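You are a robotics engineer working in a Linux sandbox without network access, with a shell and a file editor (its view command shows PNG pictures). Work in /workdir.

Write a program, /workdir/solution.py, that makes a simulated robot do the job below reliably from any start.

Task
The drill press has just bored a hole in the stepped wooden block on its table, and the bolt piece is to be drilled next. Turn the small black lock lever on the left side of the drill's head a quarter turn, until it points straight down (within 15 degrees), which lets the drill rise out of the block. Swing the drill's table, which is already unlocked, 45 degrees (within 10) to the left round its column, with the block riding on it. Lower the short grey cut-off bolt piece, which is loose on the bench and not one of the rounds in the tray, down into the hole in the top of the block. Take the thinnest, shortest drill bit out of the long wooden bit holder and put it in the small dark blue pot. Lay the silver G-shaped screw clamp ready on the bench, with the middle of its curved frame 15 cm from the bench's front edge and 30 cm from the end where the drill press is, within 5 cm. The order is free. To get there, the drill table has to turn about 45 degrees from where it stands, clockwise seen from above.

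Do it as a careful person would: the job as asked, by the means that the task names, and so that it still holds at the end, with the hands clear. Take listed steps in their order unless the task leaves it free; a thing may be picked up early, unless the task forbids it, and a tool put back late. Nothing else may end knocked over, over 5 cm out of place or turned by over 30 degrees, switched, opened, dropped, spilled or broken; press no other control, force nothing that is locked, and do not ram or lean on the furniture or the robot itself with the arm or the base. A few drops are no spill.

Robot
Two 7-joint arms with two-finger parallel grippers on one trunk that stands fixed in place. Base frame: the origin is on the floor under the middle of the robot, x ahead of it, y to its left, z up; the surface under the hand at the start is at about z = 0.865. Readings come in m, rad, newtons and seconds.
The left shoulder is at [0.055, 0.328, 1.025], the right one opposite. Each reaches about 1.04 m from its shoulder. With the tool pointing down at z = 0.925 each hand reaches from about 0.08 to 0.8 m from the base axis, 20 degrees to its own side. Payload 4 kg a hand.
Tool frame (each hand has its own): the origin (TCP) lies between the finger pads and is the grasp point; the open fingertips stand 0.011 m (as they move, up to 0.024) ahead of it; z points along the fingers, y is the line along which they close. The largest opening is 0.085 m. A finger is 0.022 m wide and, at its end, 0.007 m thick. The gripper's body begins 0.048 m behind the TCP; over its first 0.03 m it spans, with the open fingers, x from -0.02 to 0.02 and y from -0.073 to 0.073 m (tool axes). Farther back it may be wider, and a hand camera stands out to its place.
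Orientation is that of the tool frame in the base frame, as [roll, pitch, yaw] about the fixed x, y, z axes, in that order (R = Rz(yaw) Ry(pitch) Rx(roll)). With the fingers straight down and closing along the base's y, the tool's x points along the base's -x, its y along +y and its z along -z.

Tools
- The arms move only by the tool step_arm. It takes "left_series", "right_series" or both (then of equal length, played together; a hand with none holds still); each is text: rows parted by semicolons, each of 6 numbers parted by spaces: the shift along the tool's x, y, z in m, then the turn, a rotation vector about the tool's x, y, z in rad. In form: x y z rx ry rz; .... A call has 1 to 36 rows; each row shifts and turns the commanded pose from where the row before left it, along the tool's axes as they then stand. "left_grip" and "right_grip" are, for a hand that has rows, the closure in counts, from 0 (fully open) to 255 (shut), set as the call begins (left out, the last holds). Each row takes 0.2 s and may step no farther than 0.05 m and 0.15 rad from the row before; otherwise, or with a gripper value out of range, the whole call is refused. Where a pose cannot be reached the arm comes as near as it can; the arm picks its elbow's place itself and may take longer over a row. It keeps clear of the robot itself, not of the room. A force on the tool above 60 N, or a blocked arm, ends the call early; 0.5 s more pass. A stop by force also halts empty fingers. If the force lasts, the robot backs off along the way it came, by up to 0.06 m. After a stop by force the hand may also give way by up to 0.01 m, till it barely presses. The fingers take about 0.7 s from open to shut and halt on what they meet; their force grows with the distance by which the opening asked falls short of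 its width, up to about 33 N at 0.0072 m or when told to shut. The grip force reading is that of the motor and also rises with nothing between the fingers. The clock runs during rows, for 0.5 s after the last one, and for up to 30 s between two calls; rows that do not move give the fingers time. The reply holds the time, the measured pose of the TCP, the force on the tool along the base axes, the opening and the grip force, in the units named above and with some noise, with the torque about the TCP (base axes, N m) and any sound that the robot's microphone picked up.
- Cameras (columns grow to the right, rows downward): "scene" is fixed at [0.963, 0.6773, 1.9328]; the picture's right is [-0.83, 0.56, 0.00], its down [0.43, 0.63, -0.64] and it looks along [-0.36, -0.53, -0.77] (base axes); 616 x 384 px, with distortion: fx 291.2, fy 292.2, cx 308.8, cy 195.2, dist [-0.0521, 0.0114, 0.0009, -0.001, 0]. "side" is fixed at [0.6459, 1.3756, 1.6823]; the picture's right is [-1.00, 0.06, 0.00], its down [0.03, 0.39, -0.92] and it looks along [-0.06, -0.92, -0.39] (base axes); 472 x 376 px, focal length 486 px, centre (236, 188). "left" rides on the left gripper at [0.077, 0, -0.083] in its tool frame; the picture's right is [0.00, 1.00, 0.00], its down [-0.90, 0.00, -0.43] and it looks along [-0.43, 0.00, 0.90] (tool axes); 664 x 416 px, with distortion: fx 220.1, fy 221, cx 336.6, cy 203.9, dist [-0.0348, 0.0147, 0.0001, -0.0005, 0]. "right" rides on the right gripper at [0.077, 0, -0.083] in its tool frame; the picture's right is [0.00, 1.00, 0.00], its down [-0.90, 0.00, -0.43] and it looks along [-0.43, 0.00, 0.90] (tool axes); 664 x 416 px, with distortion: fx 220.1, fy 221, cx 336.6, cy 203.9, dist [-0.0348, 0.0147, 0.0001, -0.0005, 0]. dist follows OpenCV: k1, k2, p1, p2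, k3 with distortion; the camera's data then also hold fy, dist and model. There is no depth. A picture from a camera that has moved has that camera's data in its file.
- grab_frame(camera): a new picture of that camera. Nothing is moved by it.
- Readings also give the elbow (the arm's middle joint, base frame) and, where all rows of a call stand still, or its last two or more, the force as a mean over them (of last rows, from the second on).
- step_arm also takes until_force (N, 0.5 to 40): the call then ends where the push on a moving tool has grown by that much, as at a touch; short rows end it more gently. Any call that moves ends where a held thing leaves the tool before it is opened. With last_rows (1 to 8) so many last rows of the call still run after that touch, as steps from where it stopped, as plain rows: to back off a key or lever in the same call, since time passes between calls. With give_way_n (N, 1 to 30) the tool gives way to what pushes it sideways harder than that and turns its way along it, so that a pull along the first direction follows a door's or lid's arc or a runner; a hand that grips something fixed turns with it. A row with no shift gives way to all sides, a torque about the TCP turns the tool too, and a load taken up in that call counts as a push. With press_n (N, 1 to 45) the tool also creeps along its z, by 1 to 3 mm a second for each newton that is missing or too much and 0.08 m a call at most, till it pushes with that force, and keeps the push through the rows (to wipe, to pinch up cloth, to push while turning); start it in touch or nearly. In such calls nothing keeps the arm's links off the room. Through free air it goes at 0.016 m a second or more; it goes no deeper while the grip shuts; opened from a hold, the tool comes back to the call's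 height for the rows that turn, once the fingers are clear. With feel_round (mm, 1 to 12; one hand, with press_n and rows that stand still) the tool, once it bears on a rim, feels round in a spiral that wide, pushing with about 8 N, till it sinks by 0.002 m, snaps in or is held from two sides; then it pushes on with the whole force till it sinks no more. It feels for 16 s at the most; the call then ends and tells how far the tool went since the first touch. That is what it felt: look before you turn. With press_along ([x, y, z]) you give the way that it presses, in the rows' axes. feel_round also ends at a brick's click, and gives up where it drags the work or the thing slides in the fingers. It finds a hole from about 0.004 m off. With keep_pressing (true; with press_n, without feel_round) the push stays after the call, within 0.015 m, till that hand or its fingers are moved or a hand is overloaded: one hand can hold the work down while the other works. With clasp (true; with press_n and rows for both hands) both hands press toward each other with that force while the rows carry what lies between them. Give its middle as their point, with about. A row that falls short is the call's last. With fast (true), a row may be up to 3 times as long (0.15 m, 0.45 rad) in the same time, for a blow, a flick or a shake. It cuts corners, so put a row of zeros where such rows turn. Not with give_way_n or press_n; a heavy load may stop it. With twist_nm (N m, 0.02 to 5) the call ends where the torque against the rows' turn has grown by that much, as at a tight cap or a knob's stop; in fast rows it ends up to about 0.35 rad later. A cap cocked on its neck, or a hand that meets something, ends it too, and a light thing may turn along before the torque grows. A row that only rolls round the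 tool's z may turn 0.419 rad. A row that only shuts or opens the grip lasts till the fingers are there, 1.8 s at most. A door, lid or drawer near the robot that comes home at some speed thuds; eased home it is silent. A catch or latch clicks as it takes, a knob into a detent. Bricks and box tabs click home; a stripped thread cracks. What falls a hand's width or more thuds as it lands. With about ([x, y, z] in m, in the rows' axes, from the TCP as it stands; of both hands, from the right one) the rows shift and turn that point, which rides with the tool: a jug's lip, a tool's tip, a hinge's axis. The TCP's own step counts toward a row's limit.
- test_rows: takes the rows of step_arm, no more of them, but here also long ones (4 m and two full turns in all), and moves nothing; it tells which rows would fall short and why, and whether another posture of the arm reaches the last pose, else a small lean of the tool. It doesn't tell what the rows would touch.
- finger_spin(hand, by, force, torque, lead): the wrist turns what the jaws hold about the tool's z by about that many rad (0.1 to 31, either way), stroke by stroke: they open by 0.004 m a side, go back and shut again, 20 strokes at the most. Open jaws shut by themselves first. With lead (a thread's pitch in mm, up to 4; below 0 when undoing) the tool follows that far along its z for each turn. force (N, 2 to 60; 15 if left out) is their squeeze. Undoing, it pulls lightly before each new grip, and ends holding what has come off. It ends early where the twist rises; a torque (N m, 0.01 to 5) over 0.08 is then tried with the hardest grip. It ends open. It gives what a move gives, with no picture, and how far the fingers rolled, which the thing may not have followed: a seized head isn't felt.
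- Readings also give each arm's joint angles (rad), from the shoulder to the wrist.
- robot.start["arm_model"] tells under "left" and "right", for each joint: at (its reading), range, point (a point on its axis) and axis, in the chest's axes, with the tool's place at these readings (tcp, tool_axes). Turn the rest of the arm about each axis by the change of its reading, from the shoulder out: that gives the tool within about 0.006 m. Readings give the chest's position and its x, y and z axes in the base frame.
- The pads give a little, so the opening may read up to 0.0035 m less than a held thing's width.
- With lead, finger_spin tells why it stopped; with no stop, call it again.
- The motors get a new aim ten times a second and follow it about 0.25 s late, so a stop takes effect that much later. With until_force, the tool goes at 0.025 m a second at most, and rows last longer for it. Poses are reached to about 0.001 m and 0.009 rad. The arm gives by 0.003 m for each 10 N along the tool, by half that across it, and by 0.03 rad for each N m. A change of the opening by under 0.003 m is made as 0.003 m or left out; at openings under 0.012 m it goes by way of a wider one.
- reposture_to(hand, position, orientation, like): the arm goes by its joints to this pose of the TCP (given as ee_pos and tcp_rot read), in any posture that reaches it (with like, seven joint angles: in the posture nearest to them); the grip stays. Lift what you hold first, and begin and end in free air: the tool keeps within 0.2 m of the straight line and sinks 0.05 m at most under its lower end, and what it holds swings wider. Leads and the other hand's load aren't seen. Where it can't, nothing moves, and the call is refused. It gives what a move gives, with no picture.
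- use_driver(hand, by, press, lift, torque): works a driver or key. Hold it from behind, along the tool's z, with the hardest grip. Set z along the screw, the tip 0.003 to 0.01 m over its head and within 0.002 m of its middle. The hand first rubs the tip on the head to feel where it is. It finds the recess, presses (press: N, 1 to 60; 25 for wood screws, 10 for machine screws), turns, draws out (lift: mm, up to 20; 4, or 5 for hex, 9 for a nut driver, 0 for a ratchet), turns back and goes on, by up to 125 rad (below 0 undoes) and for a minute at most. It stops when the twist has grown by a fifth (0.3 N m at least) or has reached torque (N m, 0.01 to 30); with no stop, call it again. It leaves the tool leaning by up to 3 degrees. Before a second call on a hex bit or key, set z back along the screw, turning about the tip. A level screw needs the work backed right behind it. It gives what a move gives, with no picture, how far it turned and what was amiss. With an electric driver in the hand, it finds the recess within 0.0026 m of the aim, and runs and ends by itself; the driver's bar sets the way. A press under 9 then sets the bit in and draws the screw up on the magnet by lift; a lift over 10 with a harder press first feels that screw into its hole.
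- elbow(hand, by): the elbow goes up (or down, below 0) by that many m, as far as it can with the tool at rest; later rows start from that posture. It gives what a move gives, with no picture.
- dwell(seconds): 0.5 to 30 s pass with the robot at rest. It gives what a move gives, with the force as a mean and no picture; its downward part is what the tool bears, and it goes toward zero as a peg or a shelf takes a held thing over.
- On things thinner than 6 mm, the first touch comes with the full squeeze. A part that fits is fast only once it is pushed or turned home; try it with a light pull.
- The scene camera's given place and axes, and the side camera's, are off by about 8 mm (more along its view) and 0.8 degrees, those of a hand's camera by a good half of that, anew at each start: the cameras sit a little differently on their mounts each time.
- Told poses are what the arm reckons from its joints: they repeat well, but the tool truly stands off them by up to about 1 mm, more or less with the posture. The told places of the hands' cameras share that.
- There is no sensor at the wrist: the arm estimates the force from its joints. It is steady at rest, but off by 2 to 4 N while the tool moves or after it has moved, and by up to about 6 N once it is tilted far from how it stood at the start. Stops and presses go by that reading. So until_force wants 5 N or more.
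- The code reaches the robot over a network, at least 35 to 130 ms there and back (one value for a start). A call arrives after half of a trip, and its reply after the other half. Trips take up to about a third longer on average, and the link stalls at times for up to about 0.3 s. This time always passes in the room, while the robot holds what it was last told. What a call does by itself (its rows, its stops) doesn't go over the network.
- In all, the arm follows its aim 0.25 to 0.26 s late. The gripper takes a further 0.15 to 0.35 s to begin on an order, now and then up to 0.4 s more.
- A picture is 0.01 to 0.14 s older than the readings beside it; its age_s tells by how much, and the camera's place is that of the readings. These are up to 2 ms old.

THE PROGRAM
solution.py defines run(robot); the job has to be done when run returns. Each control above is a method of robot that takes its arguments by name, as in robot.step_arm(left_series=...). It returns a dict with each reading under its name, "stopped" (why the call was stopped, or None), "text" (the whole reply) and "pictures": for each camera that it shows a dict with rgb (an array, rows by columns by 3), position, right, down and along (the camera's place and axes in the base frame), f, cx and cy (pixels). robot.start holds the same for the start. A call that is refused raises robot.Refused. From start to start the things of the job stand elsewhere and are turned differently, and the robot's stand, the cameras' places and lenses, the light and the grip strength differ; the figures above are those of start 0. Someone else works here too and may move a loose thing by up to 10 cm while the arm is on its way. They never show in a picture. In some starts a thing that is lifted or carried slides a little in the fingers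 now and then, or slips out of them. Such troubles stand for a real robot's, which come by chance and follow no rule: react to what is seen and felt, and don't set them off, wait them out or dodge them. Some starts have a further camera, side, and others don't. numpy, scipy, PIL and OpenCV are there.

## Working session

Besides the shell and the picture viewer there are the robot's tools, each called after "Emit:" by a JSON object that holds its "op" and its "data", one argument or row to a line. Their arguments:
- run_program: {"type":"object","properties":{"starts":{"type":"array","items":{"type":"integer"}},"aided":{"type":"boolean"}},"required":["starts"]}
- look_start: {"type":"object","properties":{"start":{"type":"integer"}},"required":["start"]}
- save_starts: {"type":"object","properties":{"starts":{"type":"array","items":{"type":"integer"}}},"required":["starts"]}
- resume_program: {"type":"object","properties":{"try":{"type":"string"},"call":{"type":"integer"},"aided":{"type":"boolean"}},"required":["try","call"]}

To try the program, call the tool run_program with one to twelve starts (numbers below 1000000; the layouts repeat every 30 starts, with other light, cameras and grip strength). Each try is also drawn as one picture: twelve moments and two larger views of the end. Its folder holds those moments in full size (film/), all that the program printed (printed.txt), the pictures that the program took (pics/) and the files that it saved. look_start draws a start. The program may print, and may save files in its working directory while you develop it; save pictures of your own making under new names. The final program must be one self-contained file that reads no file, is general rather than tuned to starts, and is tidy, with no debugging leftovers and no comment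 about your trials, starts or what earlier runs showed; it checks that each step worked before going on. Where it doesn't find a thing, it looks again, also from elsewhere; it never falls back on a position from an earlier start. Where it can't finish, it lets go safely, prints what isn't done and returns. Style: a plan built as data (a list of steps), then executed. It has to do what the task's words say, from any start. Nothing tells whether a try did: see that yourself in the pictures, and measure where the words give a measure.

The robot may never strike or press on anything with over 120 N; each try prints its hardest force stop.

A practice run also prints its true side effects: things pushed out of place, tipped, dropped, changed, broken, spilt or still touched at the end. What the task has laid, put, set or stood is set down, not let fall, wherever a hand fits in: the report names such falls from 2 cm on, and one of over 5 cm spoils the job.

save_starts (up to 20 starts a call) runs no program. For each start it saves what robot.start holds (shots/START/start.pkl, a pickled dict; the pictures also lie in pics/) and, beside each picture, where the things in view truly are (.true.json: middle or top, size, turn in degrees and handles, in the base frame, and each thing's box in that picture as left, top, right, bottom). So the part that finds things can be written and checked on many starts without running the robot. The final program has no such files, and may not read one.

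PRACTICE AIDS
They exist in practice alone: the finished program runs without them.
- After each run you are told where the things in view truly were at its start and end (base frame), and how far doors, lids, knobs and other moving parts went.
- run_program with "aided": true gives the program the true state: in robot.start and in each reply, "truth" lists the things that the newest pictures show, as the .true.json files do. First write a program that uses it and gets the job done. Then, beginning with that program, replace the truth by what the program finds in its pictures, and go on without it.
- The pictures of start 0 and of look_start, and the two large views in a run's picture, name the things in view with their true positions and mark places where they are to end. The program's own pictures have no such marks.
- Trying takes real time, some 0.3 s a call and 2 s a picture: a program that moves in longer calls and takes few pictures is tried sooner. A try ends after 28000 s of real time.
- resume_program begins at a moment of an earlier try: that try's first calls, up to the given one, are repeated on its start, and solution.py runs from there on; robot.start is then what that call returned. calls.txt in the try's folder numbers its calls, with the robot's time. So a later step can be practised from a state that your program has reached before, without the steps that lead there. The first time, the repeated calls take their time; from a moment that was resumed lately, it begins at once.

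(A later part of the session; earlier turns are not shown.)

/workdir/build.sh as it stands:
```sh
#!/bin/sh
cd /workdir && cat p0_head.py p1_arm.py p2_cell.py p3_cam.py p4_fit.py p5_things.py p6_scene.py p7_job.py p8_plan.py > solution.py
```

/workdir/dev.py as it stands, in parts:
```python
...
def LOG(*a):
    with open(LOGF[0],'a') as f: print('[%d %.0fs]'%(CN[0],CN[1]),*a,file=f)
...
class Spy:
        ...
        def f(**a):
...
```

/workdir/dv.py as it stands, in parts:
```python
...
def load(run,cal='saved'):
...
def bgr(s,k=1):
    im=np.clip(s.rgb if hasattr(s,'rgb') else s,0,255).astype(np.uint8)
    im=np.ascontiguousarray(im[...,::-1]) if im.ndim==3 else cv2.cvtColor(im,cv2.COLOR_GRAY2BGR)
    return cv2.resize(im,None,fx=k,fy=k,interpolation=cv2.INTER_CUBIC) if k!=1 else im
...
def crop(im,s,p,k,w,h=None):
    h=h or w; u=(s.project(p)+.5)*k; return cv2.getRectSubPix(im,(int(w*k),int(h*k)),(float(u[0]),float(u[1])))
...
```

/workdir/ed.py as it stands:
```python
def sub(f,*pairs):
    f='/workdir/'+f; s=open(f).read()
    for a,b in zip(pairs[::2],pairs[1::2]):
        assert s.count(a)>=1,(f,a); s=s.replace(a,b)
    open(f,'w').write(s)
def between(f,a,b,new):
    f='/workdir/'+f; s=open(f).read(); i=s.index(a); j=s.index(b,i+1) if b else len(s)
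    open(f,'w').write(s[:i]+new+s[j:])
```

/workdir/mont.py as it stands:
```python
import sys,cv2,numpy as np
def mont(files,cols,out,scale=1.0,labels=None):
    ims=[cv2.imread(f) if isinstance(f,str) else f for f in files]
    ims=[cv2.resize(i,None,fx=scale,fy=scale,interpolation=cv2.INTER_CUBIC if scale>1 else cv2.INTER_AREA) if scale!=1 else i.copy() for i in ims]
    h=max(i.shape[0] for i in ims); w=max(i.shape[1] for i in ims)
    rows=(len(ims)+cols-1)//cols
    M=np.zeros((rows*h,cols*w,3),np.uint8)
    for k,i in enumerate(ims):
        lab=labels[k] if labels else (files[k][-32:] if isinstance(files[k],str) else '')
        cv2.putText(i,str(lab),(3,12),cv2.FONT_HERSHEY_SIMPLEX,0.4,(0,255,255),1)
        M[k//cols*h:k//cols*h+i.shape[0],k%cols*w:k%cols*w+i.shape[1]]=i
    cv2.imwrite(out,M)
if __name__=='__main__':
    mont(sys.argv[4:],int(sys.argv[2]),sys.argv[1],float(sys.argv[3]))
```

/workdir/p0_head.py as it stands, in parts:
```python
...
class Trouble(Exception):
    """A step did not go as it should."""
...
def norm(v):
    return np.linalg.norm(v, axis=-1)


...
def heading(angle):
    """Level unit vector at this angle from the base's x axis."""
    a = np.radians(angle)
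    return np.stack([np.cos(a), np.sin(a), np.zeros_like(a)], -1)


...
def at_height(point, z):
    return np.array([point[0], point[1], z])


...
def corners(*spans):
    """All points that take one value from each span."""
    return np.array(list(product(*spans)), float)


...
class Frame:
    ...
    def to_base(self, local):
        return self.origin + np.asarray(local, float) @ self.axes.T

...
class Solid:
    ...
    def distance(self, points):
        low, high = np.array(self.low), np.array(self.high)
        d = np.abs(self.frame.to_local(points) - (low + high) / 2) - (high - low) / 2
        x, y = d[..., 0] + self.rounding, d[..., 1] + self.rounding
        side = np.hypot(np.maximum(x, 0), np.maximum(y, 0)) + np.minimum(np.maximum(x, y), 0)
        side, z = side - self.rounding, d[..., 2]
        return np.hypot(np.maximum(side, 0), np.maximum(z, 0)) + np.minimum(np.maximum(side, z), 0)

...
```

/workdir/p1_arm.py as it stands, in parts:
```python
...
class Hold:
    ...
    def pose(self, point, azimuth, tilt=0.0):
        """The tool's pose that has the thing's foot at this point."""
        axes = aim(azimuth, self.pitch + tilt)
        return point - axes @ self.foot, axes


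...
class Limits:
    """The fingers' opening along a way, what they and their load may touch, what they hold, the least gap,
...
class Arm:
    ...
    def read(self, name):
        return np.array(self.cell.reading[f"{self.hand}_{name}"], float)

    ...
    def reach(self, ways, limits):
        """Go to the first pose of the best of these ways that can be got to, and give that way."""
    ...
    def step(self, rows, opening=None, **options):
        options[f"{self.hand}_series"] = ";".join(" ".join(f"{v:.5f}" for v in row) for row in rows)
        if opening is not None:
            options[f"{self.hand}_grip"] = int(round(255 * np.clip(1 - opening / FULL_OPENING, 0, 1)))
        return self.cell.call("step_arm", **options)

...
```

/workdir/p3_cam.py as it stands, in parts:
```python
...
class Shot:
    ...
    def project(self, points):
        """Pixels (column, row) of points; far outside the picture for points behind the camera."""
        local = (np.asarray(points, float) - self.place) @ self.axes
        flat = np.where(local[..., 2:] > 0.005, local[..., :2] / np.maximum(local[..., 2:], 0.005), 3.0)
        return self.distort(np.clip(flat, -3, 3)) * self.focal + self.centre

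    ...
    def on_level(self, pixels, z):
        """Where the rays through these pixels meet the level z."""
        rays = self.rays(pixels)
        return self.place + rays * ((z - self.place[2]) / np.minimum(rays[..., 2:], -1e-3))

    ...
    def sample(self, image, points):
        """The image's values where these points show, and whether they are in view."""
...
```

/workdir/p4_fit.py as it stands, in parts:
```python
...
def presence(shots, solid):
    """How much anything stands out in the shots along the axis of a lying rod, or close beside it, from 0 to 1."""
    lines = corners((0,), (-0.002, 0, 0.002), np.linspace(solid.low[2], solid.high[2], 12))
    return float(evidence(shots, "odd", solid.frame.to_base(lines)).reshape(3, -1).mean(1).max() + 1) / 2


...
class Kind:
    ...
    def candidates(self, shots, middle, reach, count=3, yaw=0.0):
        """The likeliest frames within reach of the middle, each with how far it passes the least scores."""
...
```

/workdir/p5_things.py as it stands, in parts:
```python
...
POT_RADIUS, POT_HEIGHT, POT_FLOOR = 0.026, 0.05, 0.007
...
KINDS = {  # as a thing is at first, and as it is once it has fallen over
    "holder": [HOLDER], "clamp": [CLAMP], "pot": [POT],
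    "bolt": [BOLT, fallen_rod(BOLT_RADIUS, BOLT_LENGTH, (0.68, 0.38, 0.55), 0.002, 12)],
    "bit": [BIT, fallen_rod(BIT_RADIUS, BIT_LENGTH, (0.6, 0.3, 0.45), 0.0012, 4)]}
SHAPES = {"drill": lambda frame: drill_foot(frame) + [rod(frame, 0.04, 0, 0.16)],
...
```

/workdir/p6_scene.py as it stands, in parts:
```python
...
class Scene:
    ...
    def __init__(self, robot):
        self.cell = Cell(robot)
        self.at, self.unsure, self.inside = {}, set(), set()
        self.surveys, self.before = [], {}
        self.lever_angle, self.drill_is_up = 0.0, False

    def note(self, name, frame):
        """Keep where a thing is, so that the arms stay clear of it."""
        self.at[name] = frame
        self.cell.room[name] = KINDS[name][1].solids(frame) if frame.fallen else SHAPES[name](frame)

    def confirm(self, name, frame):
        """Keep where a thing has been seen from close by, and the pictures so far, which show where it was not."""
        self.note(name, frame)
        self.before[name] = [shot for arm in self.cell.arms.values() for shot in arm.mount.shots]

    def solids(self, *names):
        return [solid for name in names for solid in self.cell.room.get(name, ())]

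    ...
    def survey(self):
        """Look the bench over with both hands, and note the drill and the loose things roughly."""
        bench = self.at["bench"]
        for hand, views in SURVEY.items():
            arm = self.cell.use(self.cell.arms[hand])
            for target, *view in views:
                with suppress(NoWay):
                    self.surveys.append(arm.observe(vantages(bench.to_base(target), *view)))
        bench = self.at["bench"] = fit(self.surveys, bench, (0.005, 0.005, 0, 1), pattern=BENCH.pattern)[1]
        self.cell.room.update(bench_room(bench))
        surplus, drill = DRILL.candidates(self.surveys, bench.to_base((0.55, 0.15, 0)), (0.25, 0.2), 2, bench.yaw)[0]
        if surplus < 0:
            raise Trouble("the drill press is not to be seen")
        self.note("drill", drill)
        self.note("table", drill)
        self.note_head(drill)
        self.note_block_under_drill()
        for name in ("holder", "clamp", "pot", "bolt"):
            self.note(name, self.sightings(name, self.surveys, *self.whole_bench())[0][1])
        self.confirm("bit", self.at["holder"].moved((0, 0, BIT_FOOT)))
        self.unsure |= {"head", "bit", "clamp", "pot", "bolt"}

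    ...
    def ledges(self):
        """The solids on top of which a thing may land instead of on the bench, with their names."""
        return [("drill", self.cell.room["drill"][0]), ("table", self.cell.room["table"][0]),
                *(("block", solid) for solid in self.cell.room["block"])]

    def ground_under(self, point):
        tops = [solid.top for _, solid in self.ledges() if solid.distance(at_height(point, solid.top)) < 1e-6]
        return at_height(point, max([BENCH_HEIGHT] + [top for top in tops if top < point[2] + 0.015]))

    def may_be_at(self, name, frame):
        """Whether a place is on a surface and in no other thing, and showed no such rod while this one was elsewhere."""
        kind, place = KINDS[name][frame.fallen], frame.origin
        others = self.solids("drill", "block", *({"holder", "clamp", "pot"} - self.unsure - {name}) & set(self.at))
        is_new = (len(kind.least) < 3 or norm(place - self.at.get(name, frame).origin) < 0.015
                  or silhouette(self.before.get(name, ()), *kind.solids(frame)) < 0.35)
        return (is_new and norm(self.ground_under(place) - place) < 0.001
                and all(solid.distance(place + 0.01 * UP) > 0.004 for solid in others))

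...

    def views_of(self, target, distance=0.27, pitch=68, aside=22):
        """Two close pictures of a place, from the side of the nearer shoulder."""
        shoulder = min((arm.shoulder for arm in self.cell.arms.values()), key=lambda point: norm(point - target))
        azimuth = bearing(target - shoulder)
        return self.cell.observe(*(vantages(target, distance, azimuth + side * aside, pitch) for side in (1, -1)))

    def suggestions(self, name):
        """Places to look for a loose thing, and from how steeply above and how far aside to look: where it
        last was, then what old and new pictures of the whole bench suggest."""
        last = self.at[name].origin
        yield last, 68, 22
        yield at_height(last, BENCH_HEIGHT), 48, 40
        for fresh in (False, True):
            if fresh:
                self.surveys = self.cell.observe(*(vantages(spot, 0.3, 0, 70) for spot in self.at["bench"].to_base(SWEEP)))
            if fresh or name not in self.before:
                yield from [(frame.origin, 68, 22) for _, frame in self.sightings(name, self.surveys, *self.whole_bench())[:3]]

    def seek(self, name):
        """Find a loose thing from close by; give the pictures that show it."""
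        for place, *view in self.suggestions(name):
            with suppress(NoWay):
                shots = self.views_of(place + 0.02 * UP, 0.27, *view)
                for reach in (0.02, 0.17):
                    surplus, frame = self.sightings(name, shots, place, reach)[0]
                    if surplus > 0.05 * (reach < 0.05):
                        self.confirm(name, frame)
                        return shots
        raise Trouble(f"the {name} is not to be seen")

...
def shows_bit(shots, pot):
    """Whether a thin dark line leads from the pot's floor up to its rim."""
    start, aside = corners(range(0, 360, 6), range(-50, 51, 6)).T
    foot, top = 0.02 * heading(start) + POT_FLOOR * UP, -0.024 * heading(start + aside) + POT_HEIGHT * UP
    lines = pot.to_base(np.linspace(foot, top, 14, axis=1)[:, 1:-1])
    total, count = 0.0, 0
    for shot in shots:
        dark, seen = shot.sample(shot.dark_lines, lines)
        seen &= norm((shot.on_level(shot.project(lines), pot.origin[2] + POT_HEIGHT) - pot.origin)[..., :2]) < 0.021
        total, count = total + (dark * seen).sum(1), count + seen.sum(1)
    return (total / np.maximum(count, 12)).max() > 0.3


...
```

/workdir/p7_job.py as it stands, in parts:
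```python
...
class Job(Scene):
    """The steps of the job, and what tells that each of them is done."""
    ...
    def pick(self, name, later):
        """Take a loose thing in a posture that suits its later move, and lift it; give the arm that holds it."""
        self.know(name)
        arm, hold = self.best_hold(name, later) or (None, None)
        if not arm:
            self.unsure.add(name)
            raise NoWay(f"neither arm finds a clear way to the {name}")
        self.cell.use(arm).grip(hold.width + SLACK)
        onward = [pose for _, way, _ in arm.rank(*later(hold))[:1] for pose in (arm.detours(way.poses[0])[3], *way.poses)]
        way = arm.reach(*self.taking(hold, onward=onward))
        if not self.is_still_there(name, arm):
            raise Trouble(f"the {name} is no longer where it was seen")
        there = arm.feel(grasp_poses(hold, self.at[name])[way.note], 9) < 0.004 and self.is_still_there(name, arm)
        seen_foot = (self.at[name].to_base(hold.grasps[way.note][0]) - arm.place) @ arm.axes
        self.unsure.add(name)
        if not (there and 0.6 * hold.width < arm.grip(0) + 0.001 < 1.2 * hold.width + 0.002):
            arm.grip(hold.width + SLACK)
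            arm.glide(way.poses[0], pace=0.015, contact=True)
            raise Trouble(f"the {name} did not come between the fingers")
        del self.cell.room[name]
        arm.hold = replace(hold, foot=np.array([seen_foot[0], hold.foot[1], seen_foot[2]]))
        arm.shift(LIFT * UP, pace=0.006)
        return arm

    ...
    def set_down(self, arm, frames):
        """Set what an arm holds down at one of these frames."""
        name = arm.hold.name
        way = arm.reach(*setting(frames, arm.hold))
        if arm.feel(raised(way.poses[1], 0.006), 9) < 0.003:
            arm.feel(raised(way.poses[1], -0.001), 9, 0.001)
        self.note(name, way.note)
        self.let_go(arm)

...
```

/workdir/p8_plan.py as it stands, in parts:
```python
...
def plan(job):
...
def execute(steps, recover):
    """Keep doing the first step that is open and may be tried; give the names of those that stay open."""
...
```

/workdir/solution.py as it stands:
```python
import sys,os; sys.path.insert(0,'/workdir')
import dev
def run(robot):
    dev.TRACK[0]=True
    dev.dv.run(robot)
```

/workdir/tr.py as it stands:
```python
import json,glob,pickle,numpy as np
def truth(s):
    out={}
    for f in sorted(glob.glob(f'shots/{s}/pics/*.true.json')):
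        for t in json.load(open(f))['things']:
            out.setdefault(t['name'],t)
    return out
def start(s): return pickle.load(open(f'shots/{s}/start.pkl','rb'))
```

```bash
cd /workdir && python - <<'EOF'
from ed import *
sub('p5_things.py','(0.68, 0.38, 0.55), 0.002, 12)','(0.8, 0.38, 0.7), 0.002, 12)','(0.6, 0.3, 0.45), 0.0012, 4)','(0.75, 0.35, 0.65), 0.0012, 4)')
s=open('p6_scene.py').read()
a=s.index('    def confirm(self'); b=s.index('    def solids(self')
s=s[:a]+'''    def note_taking(self, name):
        """Keep where a thing is taken from, and the pictures so far, which show what else lies about."""
        self.before[name] = self.at[name].origin, [shot for arm in self.cell.arms.values() for shot in arm.mount.shots]

'''+s[b:]
s=s.replace('self.confirm(','self.note(')
a=s.index('    def may_be_at(self'); b=s.index('    def views_of(self')
s=s[:a]+'''    def doubt(self, name, frame):
        """How much speaks against a sighting: it is on no surface or in another thing, or lay there before this fell."""
        place = frame.origin
        others = self.solids("drill", "block", *({"holder", "clamp", "pot"} - self.unsure - {name}) & set(self.at))
        if norm(self.ground_under(place) - place) > 0.001 or any(solid.distance(place + 0.005 * UP) < 0.001 for solid in others):
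            return 1.0
        if not frame.fallen:
            return 0.0
        taken_from, shots = self.before[name]
        return 0.5 * (norm(place - taken_from) > 0.03) * presence(shots, *KINDS[name][1].solids(frame))

    def sightings(self, name, shots, middle, reach):
        """Where a loose thing may be, the likeliest first, each with how sure that is."""
        kinds = [kind for kind in KINDS[name] if kind.pattern and (name in self.before or not kind.fallen)]
        areas = [(at_height(middle, BENCH_HEIGHT), reach)]
        if len(KINDS[name]) > 1 and name in self.before:
            areas += [(at_height(solid.middle, solid.top), 0.14) for _, solid in self.ledges()
                      if solid.distance(at_height(middle, solid.top)) < np.max(reach)]
        count = 2 if name in ("holder", "clamp") or np.max(reach) < 0.05 else 8
        found = [pair for kind, area in product(kinds, areas) for pair in kind.candidates(shots, *area, count)]
        return sorted(((surplus - self.doubt(name, frame), frame) for surplus, frame in found), key=lambda pair: -pair[0])

'''+s[b:]
s=s.replace("            if fresh or name not in self.before:","            if fresh or name not in self.seen:")
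s=s.replace("self.at, self.unsure, self.inside = {}, set(), set()","self.at, self.unsure, self.inside, self.seen = {}, set(), set(), set()")
s=s.replace("""                    if surplus > 0.05 * (reach < 0.05):
                        self.note(name, frame)
""","""                    if surplus > 0.05 * (reach < 0.05):
                        self.note(name, frame)
                        self.seen.add(name)
""")
open('p6_scene.py','w').write(s)
sub('p7_job.py','''            raise Trouble(f"the {name} is no longer where it was seen")
''','''            raise Trouble(f"the {name} is no longer where it was seen")
        if not self.at[name].fallen:
            self.note_taking(name)
''','''        del self.cell.room[name]
''','''        del self.cell.room[name]
        self.note_taking(name)
''')
EOF
grep -n "seen\b" p6_scene.py | head -20
cat >> dev.py <<'EOF'

# ---- practice only: let a held thing fall at chosen places, to test the recovery
DROPS={}
def next_drops():
    import fcntl
    try:
        with open('/workdir/drops.json','r+') as f:
            fcntl.flock(f,fcntl.LOCK_EX); q=json.load(f); d=q.pop(0) if q else {}; f.seek(0); f.truncate(); json.dump(q,f)
    except FileNotFoundError: d={}
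    DROPS.clear(); DROPS.update(d); LOG('DROPS',d); return d
_pick=Job.pick
def pick(job,name,later):
    arm=_pick(job,name,later)
    if DROPS.get(name):
        ref,x,y,z=DROPS[name].pop(0); p=job.at[ref].to_base((x,y,z)); LOG('DROPPING',name,ref,p)
        arm.reach([Way([arm.hold.pose(p,az,t)]) for az in range(0,360,15) for t in((0,) if arm.hold.foot_is_free else (90,-90))],Limits(0.03,(),arm.hold))
        arm.step([np.zeros(6)]*3,0.03); arm.step([np.zeros(6)]*5,0)
    return arm
Job.pick=pick
def run(robot,only=None):
    d=next_drops(); job=Job(robot); steps=dv.plan(job)
    if d:
        for s in steps: s.tries+=2*sum(map(len,d.values()))
    if d.get('only'): steps=[s for s in steps if s.name.split()[0] in d['only']]
    print('undone',execute(steps,job.recover))
EOF
cat > driver.py <<'EOF'
import sys,os; sys.path.insert(0,'/workdir')
import dev
def run(robot):
    dev.TRACK[0]=True
    dev.run(robot)
EOF
cp driver.py solution.py
```

```text
17:        self.at, self.unsure, self.inside, self.seen = {}, set(), set(), set()
54:        raise Trouble("the bench's corner is not to be seen")
68:            raise Trouble("the drill press is not to be seen")
128:            if fresh or name not in self.seen:
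140:                        self.seen.add(name)
142:        raise Trouble(f"the {name} is not to be seen")
281:        dark, seen = shot.sample(shot.dark_lines, lines)
282:        seen &= norm((shot.on_level(shot.project(lines), pot.origin[2] + POT_HEIGHT) - pot.origin)[..., :2]) < 0.021
283:        total, count = total + (dark * seen).sum(1), count + seen.sum(1)
```

```bash
cd /workdir && python - <<'EOF'
from ed import *
sub('p6_scene.py',"name not in self.seen","name not in self.before",", self.seen = {}, set(), set(), set()"," = {}, set(), set()","                        self.seen.add(name)\n","")
EOF
cat > t31.py <<'EOF'
from dv import *
import tr
def score(shots,pot,radii,rim=0.021,step=6):
    start,aside,rad=corners(range(0,360,step),range(-60,61,step*2),radii).T
    top=-0.023*heading(start)+POT_HEIGHT*UP; foot=rad[:,None]*heading(start+aside)+POT_FLOOR*UP
    lines=pot.to_base(np.linspace(foot,top,14,axis=1)[:,1:-1]); total,count=0.0,0
    for shot in shots:
        dark,seen=shot.sample(shot.dark_lines,lines)
        seen&=norm((shot.on_level(shot.project(lines),pot.origin[2]+POT_HEIGHT)-pot.origin)[...,:2])<rim
        total,count=total+(dark*seen).sum(1),count+seen.sum(1)
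    return (total/np.maximum(count,12)).max()
sets=[]
for d in sorted(glob.glob('runs/01[4-9]*')+glob.glob('runs/02*')):
    if not os.path.exists(d+'/shots.pkl'): continue
    run=d[5:]; S=load(run); num=lambda s:int(s.tag.split()[0]); k=0
    for a,b in zip(S,S[1:]):
        if a.tag.split()[1]!=b.tag.split()[1] or num(b)-num(a)>5 or not a.truth or 'dip pot' not in a.truth or 'views_of' not in a.tag: continue
        p=at_height(a.truth['dip pot']['centre'],0.865); sh=[a,b]
        if not all(norm(s.project(p)-s.centre)<70 and norm(s.place-p)<0.4 for s in sh): continue
        sc,pot=POT.candidates(sh,p,0.02,1)[0]
        t=a.truth.get('3 mm drill bit'); inside=bool(t) and norm((np.array(t['centre'])-p)[:2])<0.026
        k+=1
        if k<6: print(run,num(a),'IN ' if inside else 'out',' '.join('%.2f'%score(sh,pot,*o) for o in(((0.02,),),((0,0.007,0.014,0.02),),((0,0.007,0.014,0.02),0.019),((0,0.005,0.01,0.015,0.02),0.02,4))))
EOF
export OMP_NUM_THREADS=1; python t31.py
```

```text
015_start1 113 out 0.08 0.08 0.06 0.06
015_start1 158 IN  0.53 0.89 0.87 0.90
015_start2 101 out 0.13 0.13 0.08 0.08
015_start3 116 out 0.19 0.19 0.15 0.18
015_start4 134 out 0.15 0.18 0.10 0.14
015_start4 173 out 0.17 0.19 0.12 0.15
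015_start4 187 out 0.14 0.17 0.11 0.13
015_start4 199 out 0.18 0.18 0.09 0.12
015_start4 211 out 0.18 0.18 0.10 0.12
015_start5 86 out 0.08 0.08 0.07 0.07
015_start5 129 IN  0.43 0.90 0.90 0.91
016_start0 173 out 0.09 0.09 0.06 0.06
016_start0 219 IN  0.51 0.95 0.96 0.96
016_start18 142 out 0.07 0.07 0.04 0.06
016_start18 187 IN  0.38 0.44 0.48 0.45
016_start26 137 out 0.15 0.15 0.10 0.13
016_start26 183 IN  0.23 0.57 0.34 0.50
016_start7 140 out 0.17 0.19 0.12 0.15
016_start7 246 out 0.18 0.18 0.13 0.16
017_start23 414 out 0.10 0.10 0.09 0.09
017_start23 458 IN  0.87 0.99 0.99 0.99
017_start26 140 out 0.15 0.15 0.12 0.13
017_start26 194 IN  0.66 0.83 0.88 0.87
017_start3 249 out 0.19 0.19 0.15 0.18
017_start7 142 out 0.16 0.18 0.12 0.14
017_start7 221 IN  0.83 0.86 0.87 0.90
019_start39 459 out 0.21 0.21 0.12 0.15
019_start39 501 IN  0.25 0.78 0.56 0.85
019_start39 509 IN  0.27 0.73 0.44 0.70
019_start39 526 IN  0.23 0.53 0.33 0.50
019_start39 530 out 0.29 0.49 0.35 0.52
```

```bash
cd /workdir && python - <<'EOF'
from ed import *
sub('p6_scene.py','''    start, aside = corners(range(0, 360, 6), range(-50, 51, 6)).T
    foot, top = 0.02 * heading(start) + POT_FLOOR * UP, -0.024 * heading(start + aside) + POT_HEIGHT * UP
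''','''    lean, aside, out = corners(range(0, 360, 4), range(-60, 61, 8), np.linspace(0, 0.02, 5)).T
    foot, top = POT_FLOOR * UP - out[:, None] * heading(lean + aside), POT_HEIGHT * UP + 0.023 * heading(lean)
''','[..., :2]) < 0.021','[..., :2]) < 0.02')
import json
# frames: table origin = column foot; table top spans x -0.216..-0.047, z 0.122 ; drill plate x -0.235..0.056
json.dump([{"bolt":[["bench",0.25,0.35,0.10],["bench",0.2,0.15,0.08],["bench",0.42,0.3,0.1]],"bit":[["bench",0.62,0.72,0.08],["bench",0.68,0.45,0.06]]},
           {"bolt":[["table",-0.19,0.06,0.16],["drill",-0.2,-0.04,0.06],["block",0,-0.055,0.0]]}],open('drops.json','w'))
EOF
python -c "import dev" && sed -n '/def block/,/^$/p' p5_things.py
```

```text
def block(frame):
    """The stepped block, in a frame at the mouth of its hole."""
    return [Solid(frame, (-0.025, -0.079, -0.046), (0.025, 0.092, -0.024)),
            Solid(frame, (-0.025, -0.029, -0.024), (0.025, 0.032, 0))]
```

Emit:
{"op": "run_program", "data": {
  "starts": [12,16],
  "aided": true
}}

```text
start 12: the simulator could not run this start; take another

start 16: the simulator could not run this start; take another
```

```bash
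cd /workdir; ls runs | tail -4; cat drops.json; echo; for d in runs/020*; do ls $d; tail -3 $d/log.txt | cut -c1-200; done; free -m; df -h /workdir /tmp | cat
```

```text
018_start41
019_start39
020_start12
020_start16
[]
log.txt
pics
printed.txt
shots.pkl
solution.py
[710 1172s]   note bit [0.4355 0.3446 0.865 ] 85.7 FALLEN err [0.5 0.6] true [0.435 0.344 0.866] yaw -5.0 tilt 90 cpu0.0
[710 1172s]   best_hold bit ('left', 18) cpu2.5
[710 1172s]   best_hold bit ('left', 18) cpu2.5
log.txt
pics
printed.txt
shots.pkl
solution.py
[579 1145s] step l [ 0.6055 -0.1015  1.144 ] F [ 2.1  1.2 -1.2] w 0.0851 f0   
[579 1145s]   reach l 112 ways az -20 p 48 cost 0.5 q [ 0.8  0.5  0.   1.2  0.4  0.8 -0.6] cpu0.1
[581 1146s] look free_bolt/see_bolt/seek/views_of
               total        used        free      shared  buff/cache   available
Mem:            3984         317        3724          13         134        3667
Swap:              0           0           0
Filesystem      Size  Used Avail Use% Mounted on
/dev/vda        252G  3.3G   78G   4% /
/dev/vda        252G  3.3G   78G   4% /
```

```bash
cd /workdir && ls -la --time-style=full-iso runs/020_start12 runs/020_start16 runs/019_start39 runs/018_start38 runs/018_start39 runs/018_start41| grep -v "^total\| \.\.$\|film" | awk '{print $5,$7,$9}' | cut -c1-60 | paste - - - -; for r in 12 16; do L=runs/020_start$r/log.txt; echo == $r; grep "DROPPING\|TROUBLE\|CRASH\|FAILED\|REFUSED\|best_hold\|note bolt.*FALLEN\|note bit.*FALLEN\|shows_b" $L | sed 's/ cpu.*//; s/true \[.*\] yaw/yaw/' | cut -c1-130 | awk '!s[$0]++' | head -70; done
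```

```text
  	4096 09:41:03.982837494 .	5137 00:00:00.000000000 calls.txt	4096 09:40:24.799509178 pics
80 09:40:32.534836345 printed.txt	97587 09:22:48.040814175 solution.py	  	  
4096 09:40:50.390836997 .	7756 00:00:00.000000000 calls.txt	4096 09:40:17.388666309 pics	357 09:40:22.272020528 printed.txt
97587 09:22:48.481374259 solution.py	  	  	4096 09:32:49.770819431 .
4266 00:00:00.000000000 calls.txt	4096 09:32:15.396334848 pics	17 09:32:21.103979878 printed.txt	97587 09:22:48.046382275 solution.py
  	  	4096 10:17:33.550917521 .	16342 00:00:00.000000000 calls.txt
98905 10:16:37.698915480 log.txt	12288 10:16:32.627810295 pics	1515 10:16:37.698915480 printed.txt	112666601 10:16:32.650915295 shots.pkl
116 09:48:45.206369601 solution.py	  	  	4096 11:24:00.079063225 .
36864 12:53:19.143892623 .link	95738 12:53:19.139259095 log.txt	12288 11:49:11.327118460 pics	961 11:48:34.573455531 printed.txt
101816477 11:49:12.323118497 shots.pkl	113 11:23:58.015444611 solution.py	  	  
4096 11:24:00.407063237 .	36864 12:53:12.415258849 .link	64815 11:49:01.879118115 log.txt	12288 11:49:01.866353045 pics
560 11:45:00.279628224 printed.txt	95145271 11:49:01.879118115 shots.pkl	113 11:23:58.147792843 solution.py	
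== 12
[82 153s]   best_hold bolt ('right', 50)
[99 190s]   best_hold bolt ('right', 50)
[110 210s] DROPPING bolt bench [0.4532 0.0231 0.965 ]
[118 216s] TROUBLE the bolt slipped out of the fingers
[118 216s]   note bolt [0.4532 0.0232 0.865 ] 0.0 FALLEN err [  0.2 -17.8] yaw 0.0 tilt 90
[131 240s]   note bolt [0.4534 0.0428 0.865 ] 88.8 FALLEN err [0.4 1.8] yaw 0.0 tilt 90
[131 240s]   best_hold bolt ('left', 7)
[139 261s]   note bolt [0.4545 0.0429 0.865 ] 89.7 FALLEN err [1.5 1.9] yaw 0.0 tilt 90
[142 267s]   note bolt [0.4545 0.0432 0.865 ] 87.9 FALLEN err [1.5 2.2] yaw 0.0 tilt 90
[145 272s] DROPPING bolt bench [ 0.4033 -0.1769  0.945 ]
[153 282s] TROUBLE the bolt slipped out of the fingers
[153 282s]   note bolt [ 0.4026 -0.1776  0.865 ] 87.9 FALLEN err [-17.4  17.4] yaw 44.0 tilt 90
[164 295s]   note bolt [ 0.4221 -0.1953  0.865 ] 133.1 FALLEN err [ 2.1 -0.3] yaw 44.0 tilt 90
[164 295s]   best_hold bolt ('left', 0)
[169 307s]   note bolt [ 0.4204 -0.1929  0.865 ] 133.8 FALLEN err [0.4 2.1] yaw 44.0 tilt 90
[172 314s]   note bolt [ 0.4164 -0.1894  0.865 ] 131.8 FALLEN err [-3.6  5.6] yaw 44.0 tilt 90
[175 318s] DROPPING bolt bench [ 0.6232 -0.0268  0.965 ]
[175 318s] TROUBLE the left arm finds no clear way
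[185 328s]   note bolt [ 0.4954 -0.0824  0.865 ] 131.8 FALLEN err [-14.6   0.6] yaw 1.0 tilt 90
[198 350s]   note bolt [ 0.509  -0.0823  0.865 ] 93.9 FALLEN err [-1.   0.7] yaw 1.0 tilt 90
[198 350s]   best_hold bolt ('right', 7)
[206 374s]   note bolt [ 0.5098 -0.0809  0.865 ] 91.2 FALLEN err [-0.2  2.1] yaw 1.0 tilt 90
[209 380s]   note bolt [ 0.5097 -0.0849  0.865 ] 91.0 FALLEN err [-0.3 -1.9] yaw 1.0 tilt 90
[237 418s]   shows_bolt True
[257 451s]   best_hold bit ('left', 42)
[268 472s] DROPPING bit bench [0.823  0.3933 0.945 ]
[276 479s] TROUBLE the bit slipped out of the fingers
[276 479s]   note bit [0.8232 0.3942 0.865 ] -0.2 FALLEN err [-21.8 -39.8] yaw -29.0 tilt 90
[296 507s]   note bit [0.8451 0.4368 0.865 ] 60.7 FALLEN err [0.1 2.8] yaw -29.0 tilt 90
[296 507s]   best_hold bit ('left', 28)
[301 520s]   note bit [0.8464 0.4383 0.865 ] 60.4 FALLEN err [1.4 4.3] yaw -29.0 tilt 90
[304 525s]   note bit [0.8463 0.4384 0.865 ] 60.7 FALLEN err [1.3 4.4] yaw -29.0 tilt 90
[307 528s] TROUBLE the bit slipped out of the fingers
[307 528s]   note bit [0.8609 0.4646 0.865 ] 60.7 FALLEN err [13.9 31.6] yaw 149.0 tilt 90
[327 557s]   note bit [0.8468 0.4344 0.865 ] 59.3 FALLEN err [-0.2  1.4] yaw 149.0 tilt 90
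[327 557s]   best_hold bit ('left', 28)
[332 568s]   note bit [0.8475 0.4353 0.865 ] 59.1 FALLEN err [0.5 2.3] yaw 149.0 tilt 90
[335 573s]   note bit [0.8485 0.4367 0.865 ] 59.4 FALLEN err [1.5 3.7] yaw 149.0 tilt 90
[338 576s] TROUBLE the bit slipped out of the fingers
[338 576s]   note bit [0.8644 0.4628 0.865 ] 59.4 FALLEN err [17.4 29.8] yaw 147.0 tilt 90
[357 602s]   note bit [0.8413 0.4385 0.865 ] 58.5 FALLEN err [0.3 1.5] yaw 148.0 tilt 90
[357 602s]   best_hold bit ('left', 28)
[362 614s]   note bit [0.8425 0.4396 0.865 ] 58.1 FALLEN err [1.5 2.6] yaw 148.0 tilt 90
[365 619s]   note bit [0.8424 0.4399 0.865 ] 58.3 FALLEN err [1.4 2.9] yaw 148.0 tilt 90
[368 621s] TROUBLE the bit slipped out of the fingers
[368 621s]   note bit [0.8589 0.4669 0.865 ] 58.3 FALLEN err [15.9 28.9] yaw 146.0 tilt 90
[387 648s]   note bit [0.8471 0.4367 0.865 ] 56.7 FALLEN err [0.1 1.7] yaw -34.0 tilt 90
[387 648s]   best_hold bit ('left', 28)
[392 661s]   note bit [0.847  0.4365 0.865 ] 57.0 FALLEN err [0.  1.5] yaw -34.0 tilt 90
[395 667s]   note bit [0.8483 0.4384 0.865 ] 56.7 FALLEN err [1.3 3.4] yaw -34.0 tilt 90
[398 671s] DROPPING bit bench [0.8832 0.1233 0.925 ]
[406 681s] TROUBLE the bit slipped out of the fingers
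[406 681s]   note bit [0.8825 0.123  0.865 ] 56.7 FALLEN err [-6.5 38. ] yaw 10.0 tilt 90
[425 706s]   note bit [0.8905 0.0867 0.865 ] 99.6 FALLEN err [1.5 1.7] yaw 10.0 tilt 90
[425 706s]   best_hold bit None
[425 706s]   best_hold bit ('left', 136)
[430 714s]   note bit [0.8902 0.0866 0.865 ] 99.8 FALLEN err [1.2 1.6] yaw 10.0 tilt 90
[433 720s]   note bit [0.8899 0.085  0.865 ] 99.3 FALLEN err [0.9 0. ] yaw 10.0 tilt 90
[446 736s]   note bit [0.4084 0.2444 0.865 ] 99.6 FALLEN err [ 0.4 -0.6] yaw -168.0 tilt 90
[465 761s]   note bit [0.4092 0.2465 0.865 ] 100.4 FALLEN err [1.2 1.5] yaw -170.0 tilt 90
[465 761s]   best_hold bit ('left', 18)
[471 775s]   note bit [0.4076 0.2467 0.865 ] 99.6 FALLEN err [-0.4  1.7] yaw -170.0 tilt 90
[474 781s]   note bit [0.4078 0.2438 0.865 ] 99.9 FALLEN err [-0.2 -1.2] yaw -170.0 tilt 90
[477 785s] TROUBLE the bit slipped out of the fingers
[477 785s]   note bit [0.4129 0.214  0.865 ] 99.9 FALLEN err [  8.9 -46. ] yaw 104.0 tilt 96
[496 811s]   note bit [0.4063 0.2622 0.865 ] 98.8 FALLEN err [1.3 1.2] yaw -171.0 tilt 90
[496 811s]   best_hold bit ('left', 18)
[501 826s]   note bit [0.405  0.2621 0.865 ] 98.7 FALLEN err [-0.   1.1] yaw -171.0 tilt 90
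[504 832s]   note bit [0.4052 0.2602 0.865 ] 98.8 FALLEN err [ 0.2 -0.8] yaw -171.0 tilt 90
[507 836s] TROUBLE the bit slipped out of the fingers
== 16
[82 153s]   best_hold bolt ('right', 50)
[103 209s]   best_hold bolt ('left', 50)
[114 229s] DROPPING bolt table [ 0.6909 -0.0226  1.025 ]
[122 236s] TROUBLE the bolt slipped out of the fingers
[122 236s]   note bolt [ 0.6911 -0.0224  0.987 ] 0.0 FALLEN err [22.1 -1.4] yaw 71.0 tilt 90
[188 361s]   best_hold bolt ('left', 50)
[199 385s] TROUBLE the bolt did not come between the fingers
[208 394s]   best_hold bolt ('left', 50)
[213 407s]   recheck FAILED
[213 407s] TROUBLE the bolt is no longer where it was seen
[222 416s]   best_hold bolt ('left', 50)
[227 429s]   recheck FAILED
[227 429s] TROUBLE the bolt is no longer where it was seen
[236 438s]   best_hold bolt ('left', 50)
[241 451s]   recheck FAILED
[241 451s] TROUBLE the bolt is no longer where it was seen
[254 473s] REFUSED reposture_to it found no way there; nothing moved
[255 473s] REFUSED reposture_to it found no way there; nothing moved
[257 476s] REFUSED reposture_to it found no way there; nothing moved
[259 479s] REFUSED reposture_to it found no way there; nothing moved
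[260 479s] REFUSED reposture_to it found no way there; nothing moved
[320 594s]   best_hold bolt ('left', 50)
[331 613s] TROUBLE the bolt did not come between the fingers
[401 754s]   best_hold bolt ('left', 50)
[409 780s]   recheck FAILED
[409 780s] TROUBLE the bolt is no longer where it was seen
[478 918s]   best_hold bolt None
[495 960s]   best_hold bolt None
[495 960s] TROUBLE neither arm finds a clear way to the bolt
```

```bash
cd /workdir && L=runs/020_start12/log.txt; awk -F'[][ ]' '($2>=299 && $2<=307)||($2>=393 && $2<=399)||($2>=472 && $2<=478)||($2>=140&&$2<=146)||($2>=170&&$2<=175)||($2>=207&&$2<=226)' $L | grep "step\|HELD\|reach\|like" | sed 's/ cpu.*//; s/the commanded pose.*//' | cut -c1-150 | awk '!/HELD/ || !s[$4 $5 $6 $7]++'
```

```text
[140 266s] step l [0.4581 0.0289 0.8902] F [-1.6 -1.   0.2] w 0.0320 f0 {'until_force': 9}  
[142 267s]   likeness 0.71
[143 270s] step l [0.4582 0.0289 0.891 ] F [-0.4 -0.9  1.6] w 0.0092 f40 {'left_grip': 255}  
[144 272s]   HELD bolt [-10.   1.  23.] vs foot [ -6. -13.  -1.] tilt 90 yaw 160.0 w 0.0092 T 
[144 272s] step l [0.4577 0.0289 0.9354] F [ 0.5  0.  -1.7] w 0.0092 f40   
[146 277s]   HELD bolt [-11.  -1.  22.] vs foot [ 0.  0. 13.] tilt 179 yaw -27.0 w 0.0092 T 
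[146 277s] step l [ 0.3849 -0.1714  0.9704] F [ 1.5  1.2 -0.9] w 0.0092 f40   
[170 312s] step l [ 0.428  -0.2021  0.8893] F [ 0.2 -1.  -1. ] w 0.0316 f0 {'until_force': 9}  
[172 314s]   likeness 0.83
[173 316s] step l [ 0.4282 -0.2021  0.8898] F [ 0.1 -0.2  0.3] w 0.0092 f40 {'left_grip': 255}  
[174 318s]   HELD bolt [-12.   0.  20.] vs foot [ 13. -14.  -1.] tilt 90 yaw 44.0 w 0.0092 T 
[174 318s] step l [ 0.4284 -0.2022  0.9334] F [-0.2 -1.3 -2.2] w 0.0092 f40   
[207 379s] step r [ 0.5103 -0.0668  0.8902] F [-0.4 -1.   0.5] w 0.0320 f0 {'until_force': 9}  
[209 380s]   likeness 0.81
[210 382s] step r [ 0.5108 -0.0669  0.8906] F [-0.6 -0.9  0.5] w 0.0092 f40 {'right_grip': 255}  
[211 385s]   HELD bolt [-14.   0.  23.] vs foot [ 0. 15.  0.] tilt 90 yaw 1.0 w 0.0092 T 
[211 385s] step r [ 0.5101 -0.0666  0.936 ] F [-0.4 -0.1 -0.8] w 0.0092 f40   
[213 387s]   HELD bolt [-14.  -0.  23.] vs foot [-1. 15.  0.] tilt 90 yaw 1.0 w 0.0092 T 
[213 387s] step r [ 0.5099 -0.0552  1.0348] F [-0.5 -0.4 -0.5] w 0.0092 f40   
[215 392s]   HELD bolt [-13.   1.  23.] vs foot [-0. -0. 16.] tilt 0 yaw -54.0 w 0.0092 T 
[215 392s] step r [ 0.5954 -0.0747  1.0888] F [ 0.5 -3.5  1.1] w 0.0092 f40   
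[216 392s]   HELD bolt [-13.  -0.  24.] vs foot [ 1. -0. 16.] tilt 0 yaw -54.0 w 0.0092 T 
[217 392s]   HELD bolt [-13.   0.  24.] vs foot [ 1. -1. 16.] tilt 0 yaw -54.0 w 0.0092 T 
[217 392s] step r [ 0.5944 -0.0753  1.0898] F [-0.5 -2.6 -0.2] w 0.0092 f40   
[218 392s]   reach r 24 ways az -45 p 7 cost 0.0 q [ 1.5  1.   1.1  1.4  0.7  1.1 -1.9]
[221 398s]   HELD bolt [-13.  -0.  22.] vs foot [-0.  0. 16.] tilt 0 yaw -55.0 w 0.0092 T 
[221 398s] step r [ 0.6675 -0.1492  1.0745] F [-0.6 -2.2  0.8] w 0.0092 f40   
[223 400s] step r [ 0.6676 -0.1481  1.0637] F [-2.7 -1.8  3.2] w 0.0092 f40 {'until_force': 6} stopped in row 9 (right hand): the force on the tool ch
[225 407s] step r [ 0.667  -0.1511  1.0472] F [-1.8 -2.5  4. ] w 0.0092 f40 {'press_n': 8, 'feel_round': 2} stopped in row 3 (right hand): it sank and
[299 519s] step l [0.8167 0.3861 0.9533] F [-0.1  0.2 -1.4] w 0.0252 f0   
[299 519s]   reach l 10 ways az -119 p 118 cost 0.5 q [-0.   1.2 -0.8  0.4  1.2  1.5  1.8]
[301 520s]   likeness 0.93
[302 524s] step l [0.8344 0.4173 0.8922] F [-1.9 -1.3  0.8] w 0.0252 f0 {'until_force': 9}  
[304 525s]   likeness 0.81
[305 527s] step l [0.8339 0.4171 0.8925] F [-2.6 -1.   2.2] w 0.0028 f34 {'left_grip': 255}  
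[306 528s]   HELD bit [ 0. -3. 44.] vs foot [-14. -32. -13.] tilt 90 yaw 149.0 w 0.0000 T 
[306 528s] step l [0.8339 0.4169 0.9048] F [-0.4  0.5 -3.3] w 0.0000 f31  stopped in row 3 (left hand): the held thing left the tool; 
[393 666s] step l [0.8335 0.4159 0.8924] F [ 0.4 -0.7  2.7] w 0.0252 f0 {'until_force': 9}  
[395 667s]   likeness 0.83
[396 669s] step l [0.833  0.4159 0.8926] F [-1.5 -0.2  3.6] w 0.0028 f34 {'left_grip': 255}  
[397 671s]   HELD bit [-9. -1. 34.] vs foot [-18. -29.   0.] tilt 90 yaw -35.0 w 0.0028 T 
[397 671s] step l [0.8334 0.4147 0.9358] F [-0.4  1.4 -2.8] w 0.0028 f34   
[399 676s]   HELD bit [-10.  -0.  33.] vs foot [-1.  1. 33.] tilt 2 yaw -10.0 w 0.0028 T 
[399 676s] step l [0.8031 0.2053 1.0301] F [ 1.6  2.2 -0.3] w 0.0028 f34   
[472 780s] step l [0.4035 0.2678 0.8913] F [-0.6  2.   3.8] w 0.0252 f0 {'until_force': 9}  
[474 781s]   likeness 0.89
[475 782s] step l [0.4042 0.2678 0.8916] F [-0.4  0.   4.7] w 0.0028 f35 {'left_grip': 255}  
[476 785s]   HELD bit [ 9. -1. 58.] vs foot [ -9.  45. -33.] tilt 110 yaw 102.0 w 0.0000 T 
[476 785s] step l [0.4039 0.268  0.9348] F [ 0.9 -0.7 -1.7] w 0.0000 f29   
[477 785s]   HELD bit [12. -1. 64.] vs foot [ -9.  46. -40.] tilt 96 yaw 104.0 w 0.0000 T 
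[478 786s] step l [0.4039 0.268  0.9347] F [ 0.8 -1.1 -1.7] w 0.0168 f0 {'left_grip': 204}  
```

```bash
cd /workdir && L=runs/020_start16/log.txt; awk -F'[][ ]' '($2>=122 && $2<=200)' $L | grep "sightings\|note bolt\|shows_\|recheck\|MOVED" | sed 's/ cpu.*//' | cut -c1-170 | head -24; cat > t28.py <<'EOF'
from dv import *
S=load('020_start16'); S=[s for s in S if 122<int(s.tag.split()[0])<160]
p=np.array([s.truth['cut-off bolt piece']['centre'] for s in S if 'cut-off bolt piece' in s.truth][0]); print(p,[s.tag for s in S])
S=[s for s in S if s.sample(s.light,p[None])[1][0]][:4]
cv2.imwrite('v/a.png',np.vstack([np.hstack([crop(bgr(s if not l else s.odd*255,3),s,p,3,110,90) for s in S]) for l in(0,1)]))
EOF
python t28.py
```

```text
[122 236s]   note bolt [ 0.6911 -0.0224  0.987 ] 0.0 FALLEN err [22.1 -1.4] true [ 0.669 -0.021  0.992] yaw 71.0 tilt 90
[136 258s]   sightings bolt n=2 -0.31@[ 0.71  -0.018  0.865] -0.48@[ 0.732 -0.16   0.987] -0.65@[ 0.668 -0.049  0.865]F
[136 258s]   sightings bolt n=2 -0.04@[ 0.54  -0.091  0.865] -0.14@[ 0.587 -0.153  0.896] -0.15@[ 0.662 -0.175  0.896]
[144 275s]   sightings bolt n=2 -0.42@[ 0.772 -0.106  0.987] -0.44@[ 0.708 -0.012  0.865] -0.62@[ 0.689 -0.012  0.865]
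[144 275s]   sightings bolt n=2 -0.09@[0.791 0.001 0.865] -0.15@[ 0.586 -0.159  0.896] -0.17@[ 0.566 -0.235  0.896]
[180 335s]   sightings bolt n=9 0.07@[ 0.659 -0.2    0.896] -0.03@[0.978 0.838 0.865] -0.12@[ 0.46  -0.271  0.865]
[188 361s]   sightings bolt n=2 0.04@[ 0.681 -0.18   0.987]F -0.17@[ 0.676 -0.216  0.896]F -0.23@[ 0.617 -0.065  0.987]
[188 361s]   sightings bolt n=2 0.07@[ 0.586 -0.16   0.896] 0.04@[ 0.681 -0.18   0.987]F -0.11@[ 0.608 -0.151  0.896]
[188 361s]   note bolt [ 0.5856 -0.1603  0.896 ] 0.0  err [ -83.4 -139.3] true [ 0.669 -0.021  0.992] yaw 71.0 tilt 90
[193 375s]   recheck ok
[193 375s]   note bolt [ 0.5863 -0.16    0.896 ] 0.0  err [ -82.7 -139. ] true [ 0.669 -0.021  0.992] yaw 71.0 tilt 90
[196 381s]   recheck ok
[196 381s]   note bolt [ 0.5863 -0.1592  0.896 ] 0.0  err [ -82.7 -138.2] true [ 0.669 -0.021  0.992] yaw 71.0 tilt 90
[ 0.669 -0.021  0.992] ['132 free_bolt/see_bolt/seek/views_of', '136 free_bolt/see_bolt/seek/views_of', '140 free_bolt/see_bolt/seek/views_of', '144 free_bolt/see_bolt/seek/views_of', '148 free_bolt/see_bolt/seek/suggestions', '152 free_bolt/see_bolt/seek/suggestions', '156 free_bolt/see_bolt/seek/suggestions']
```

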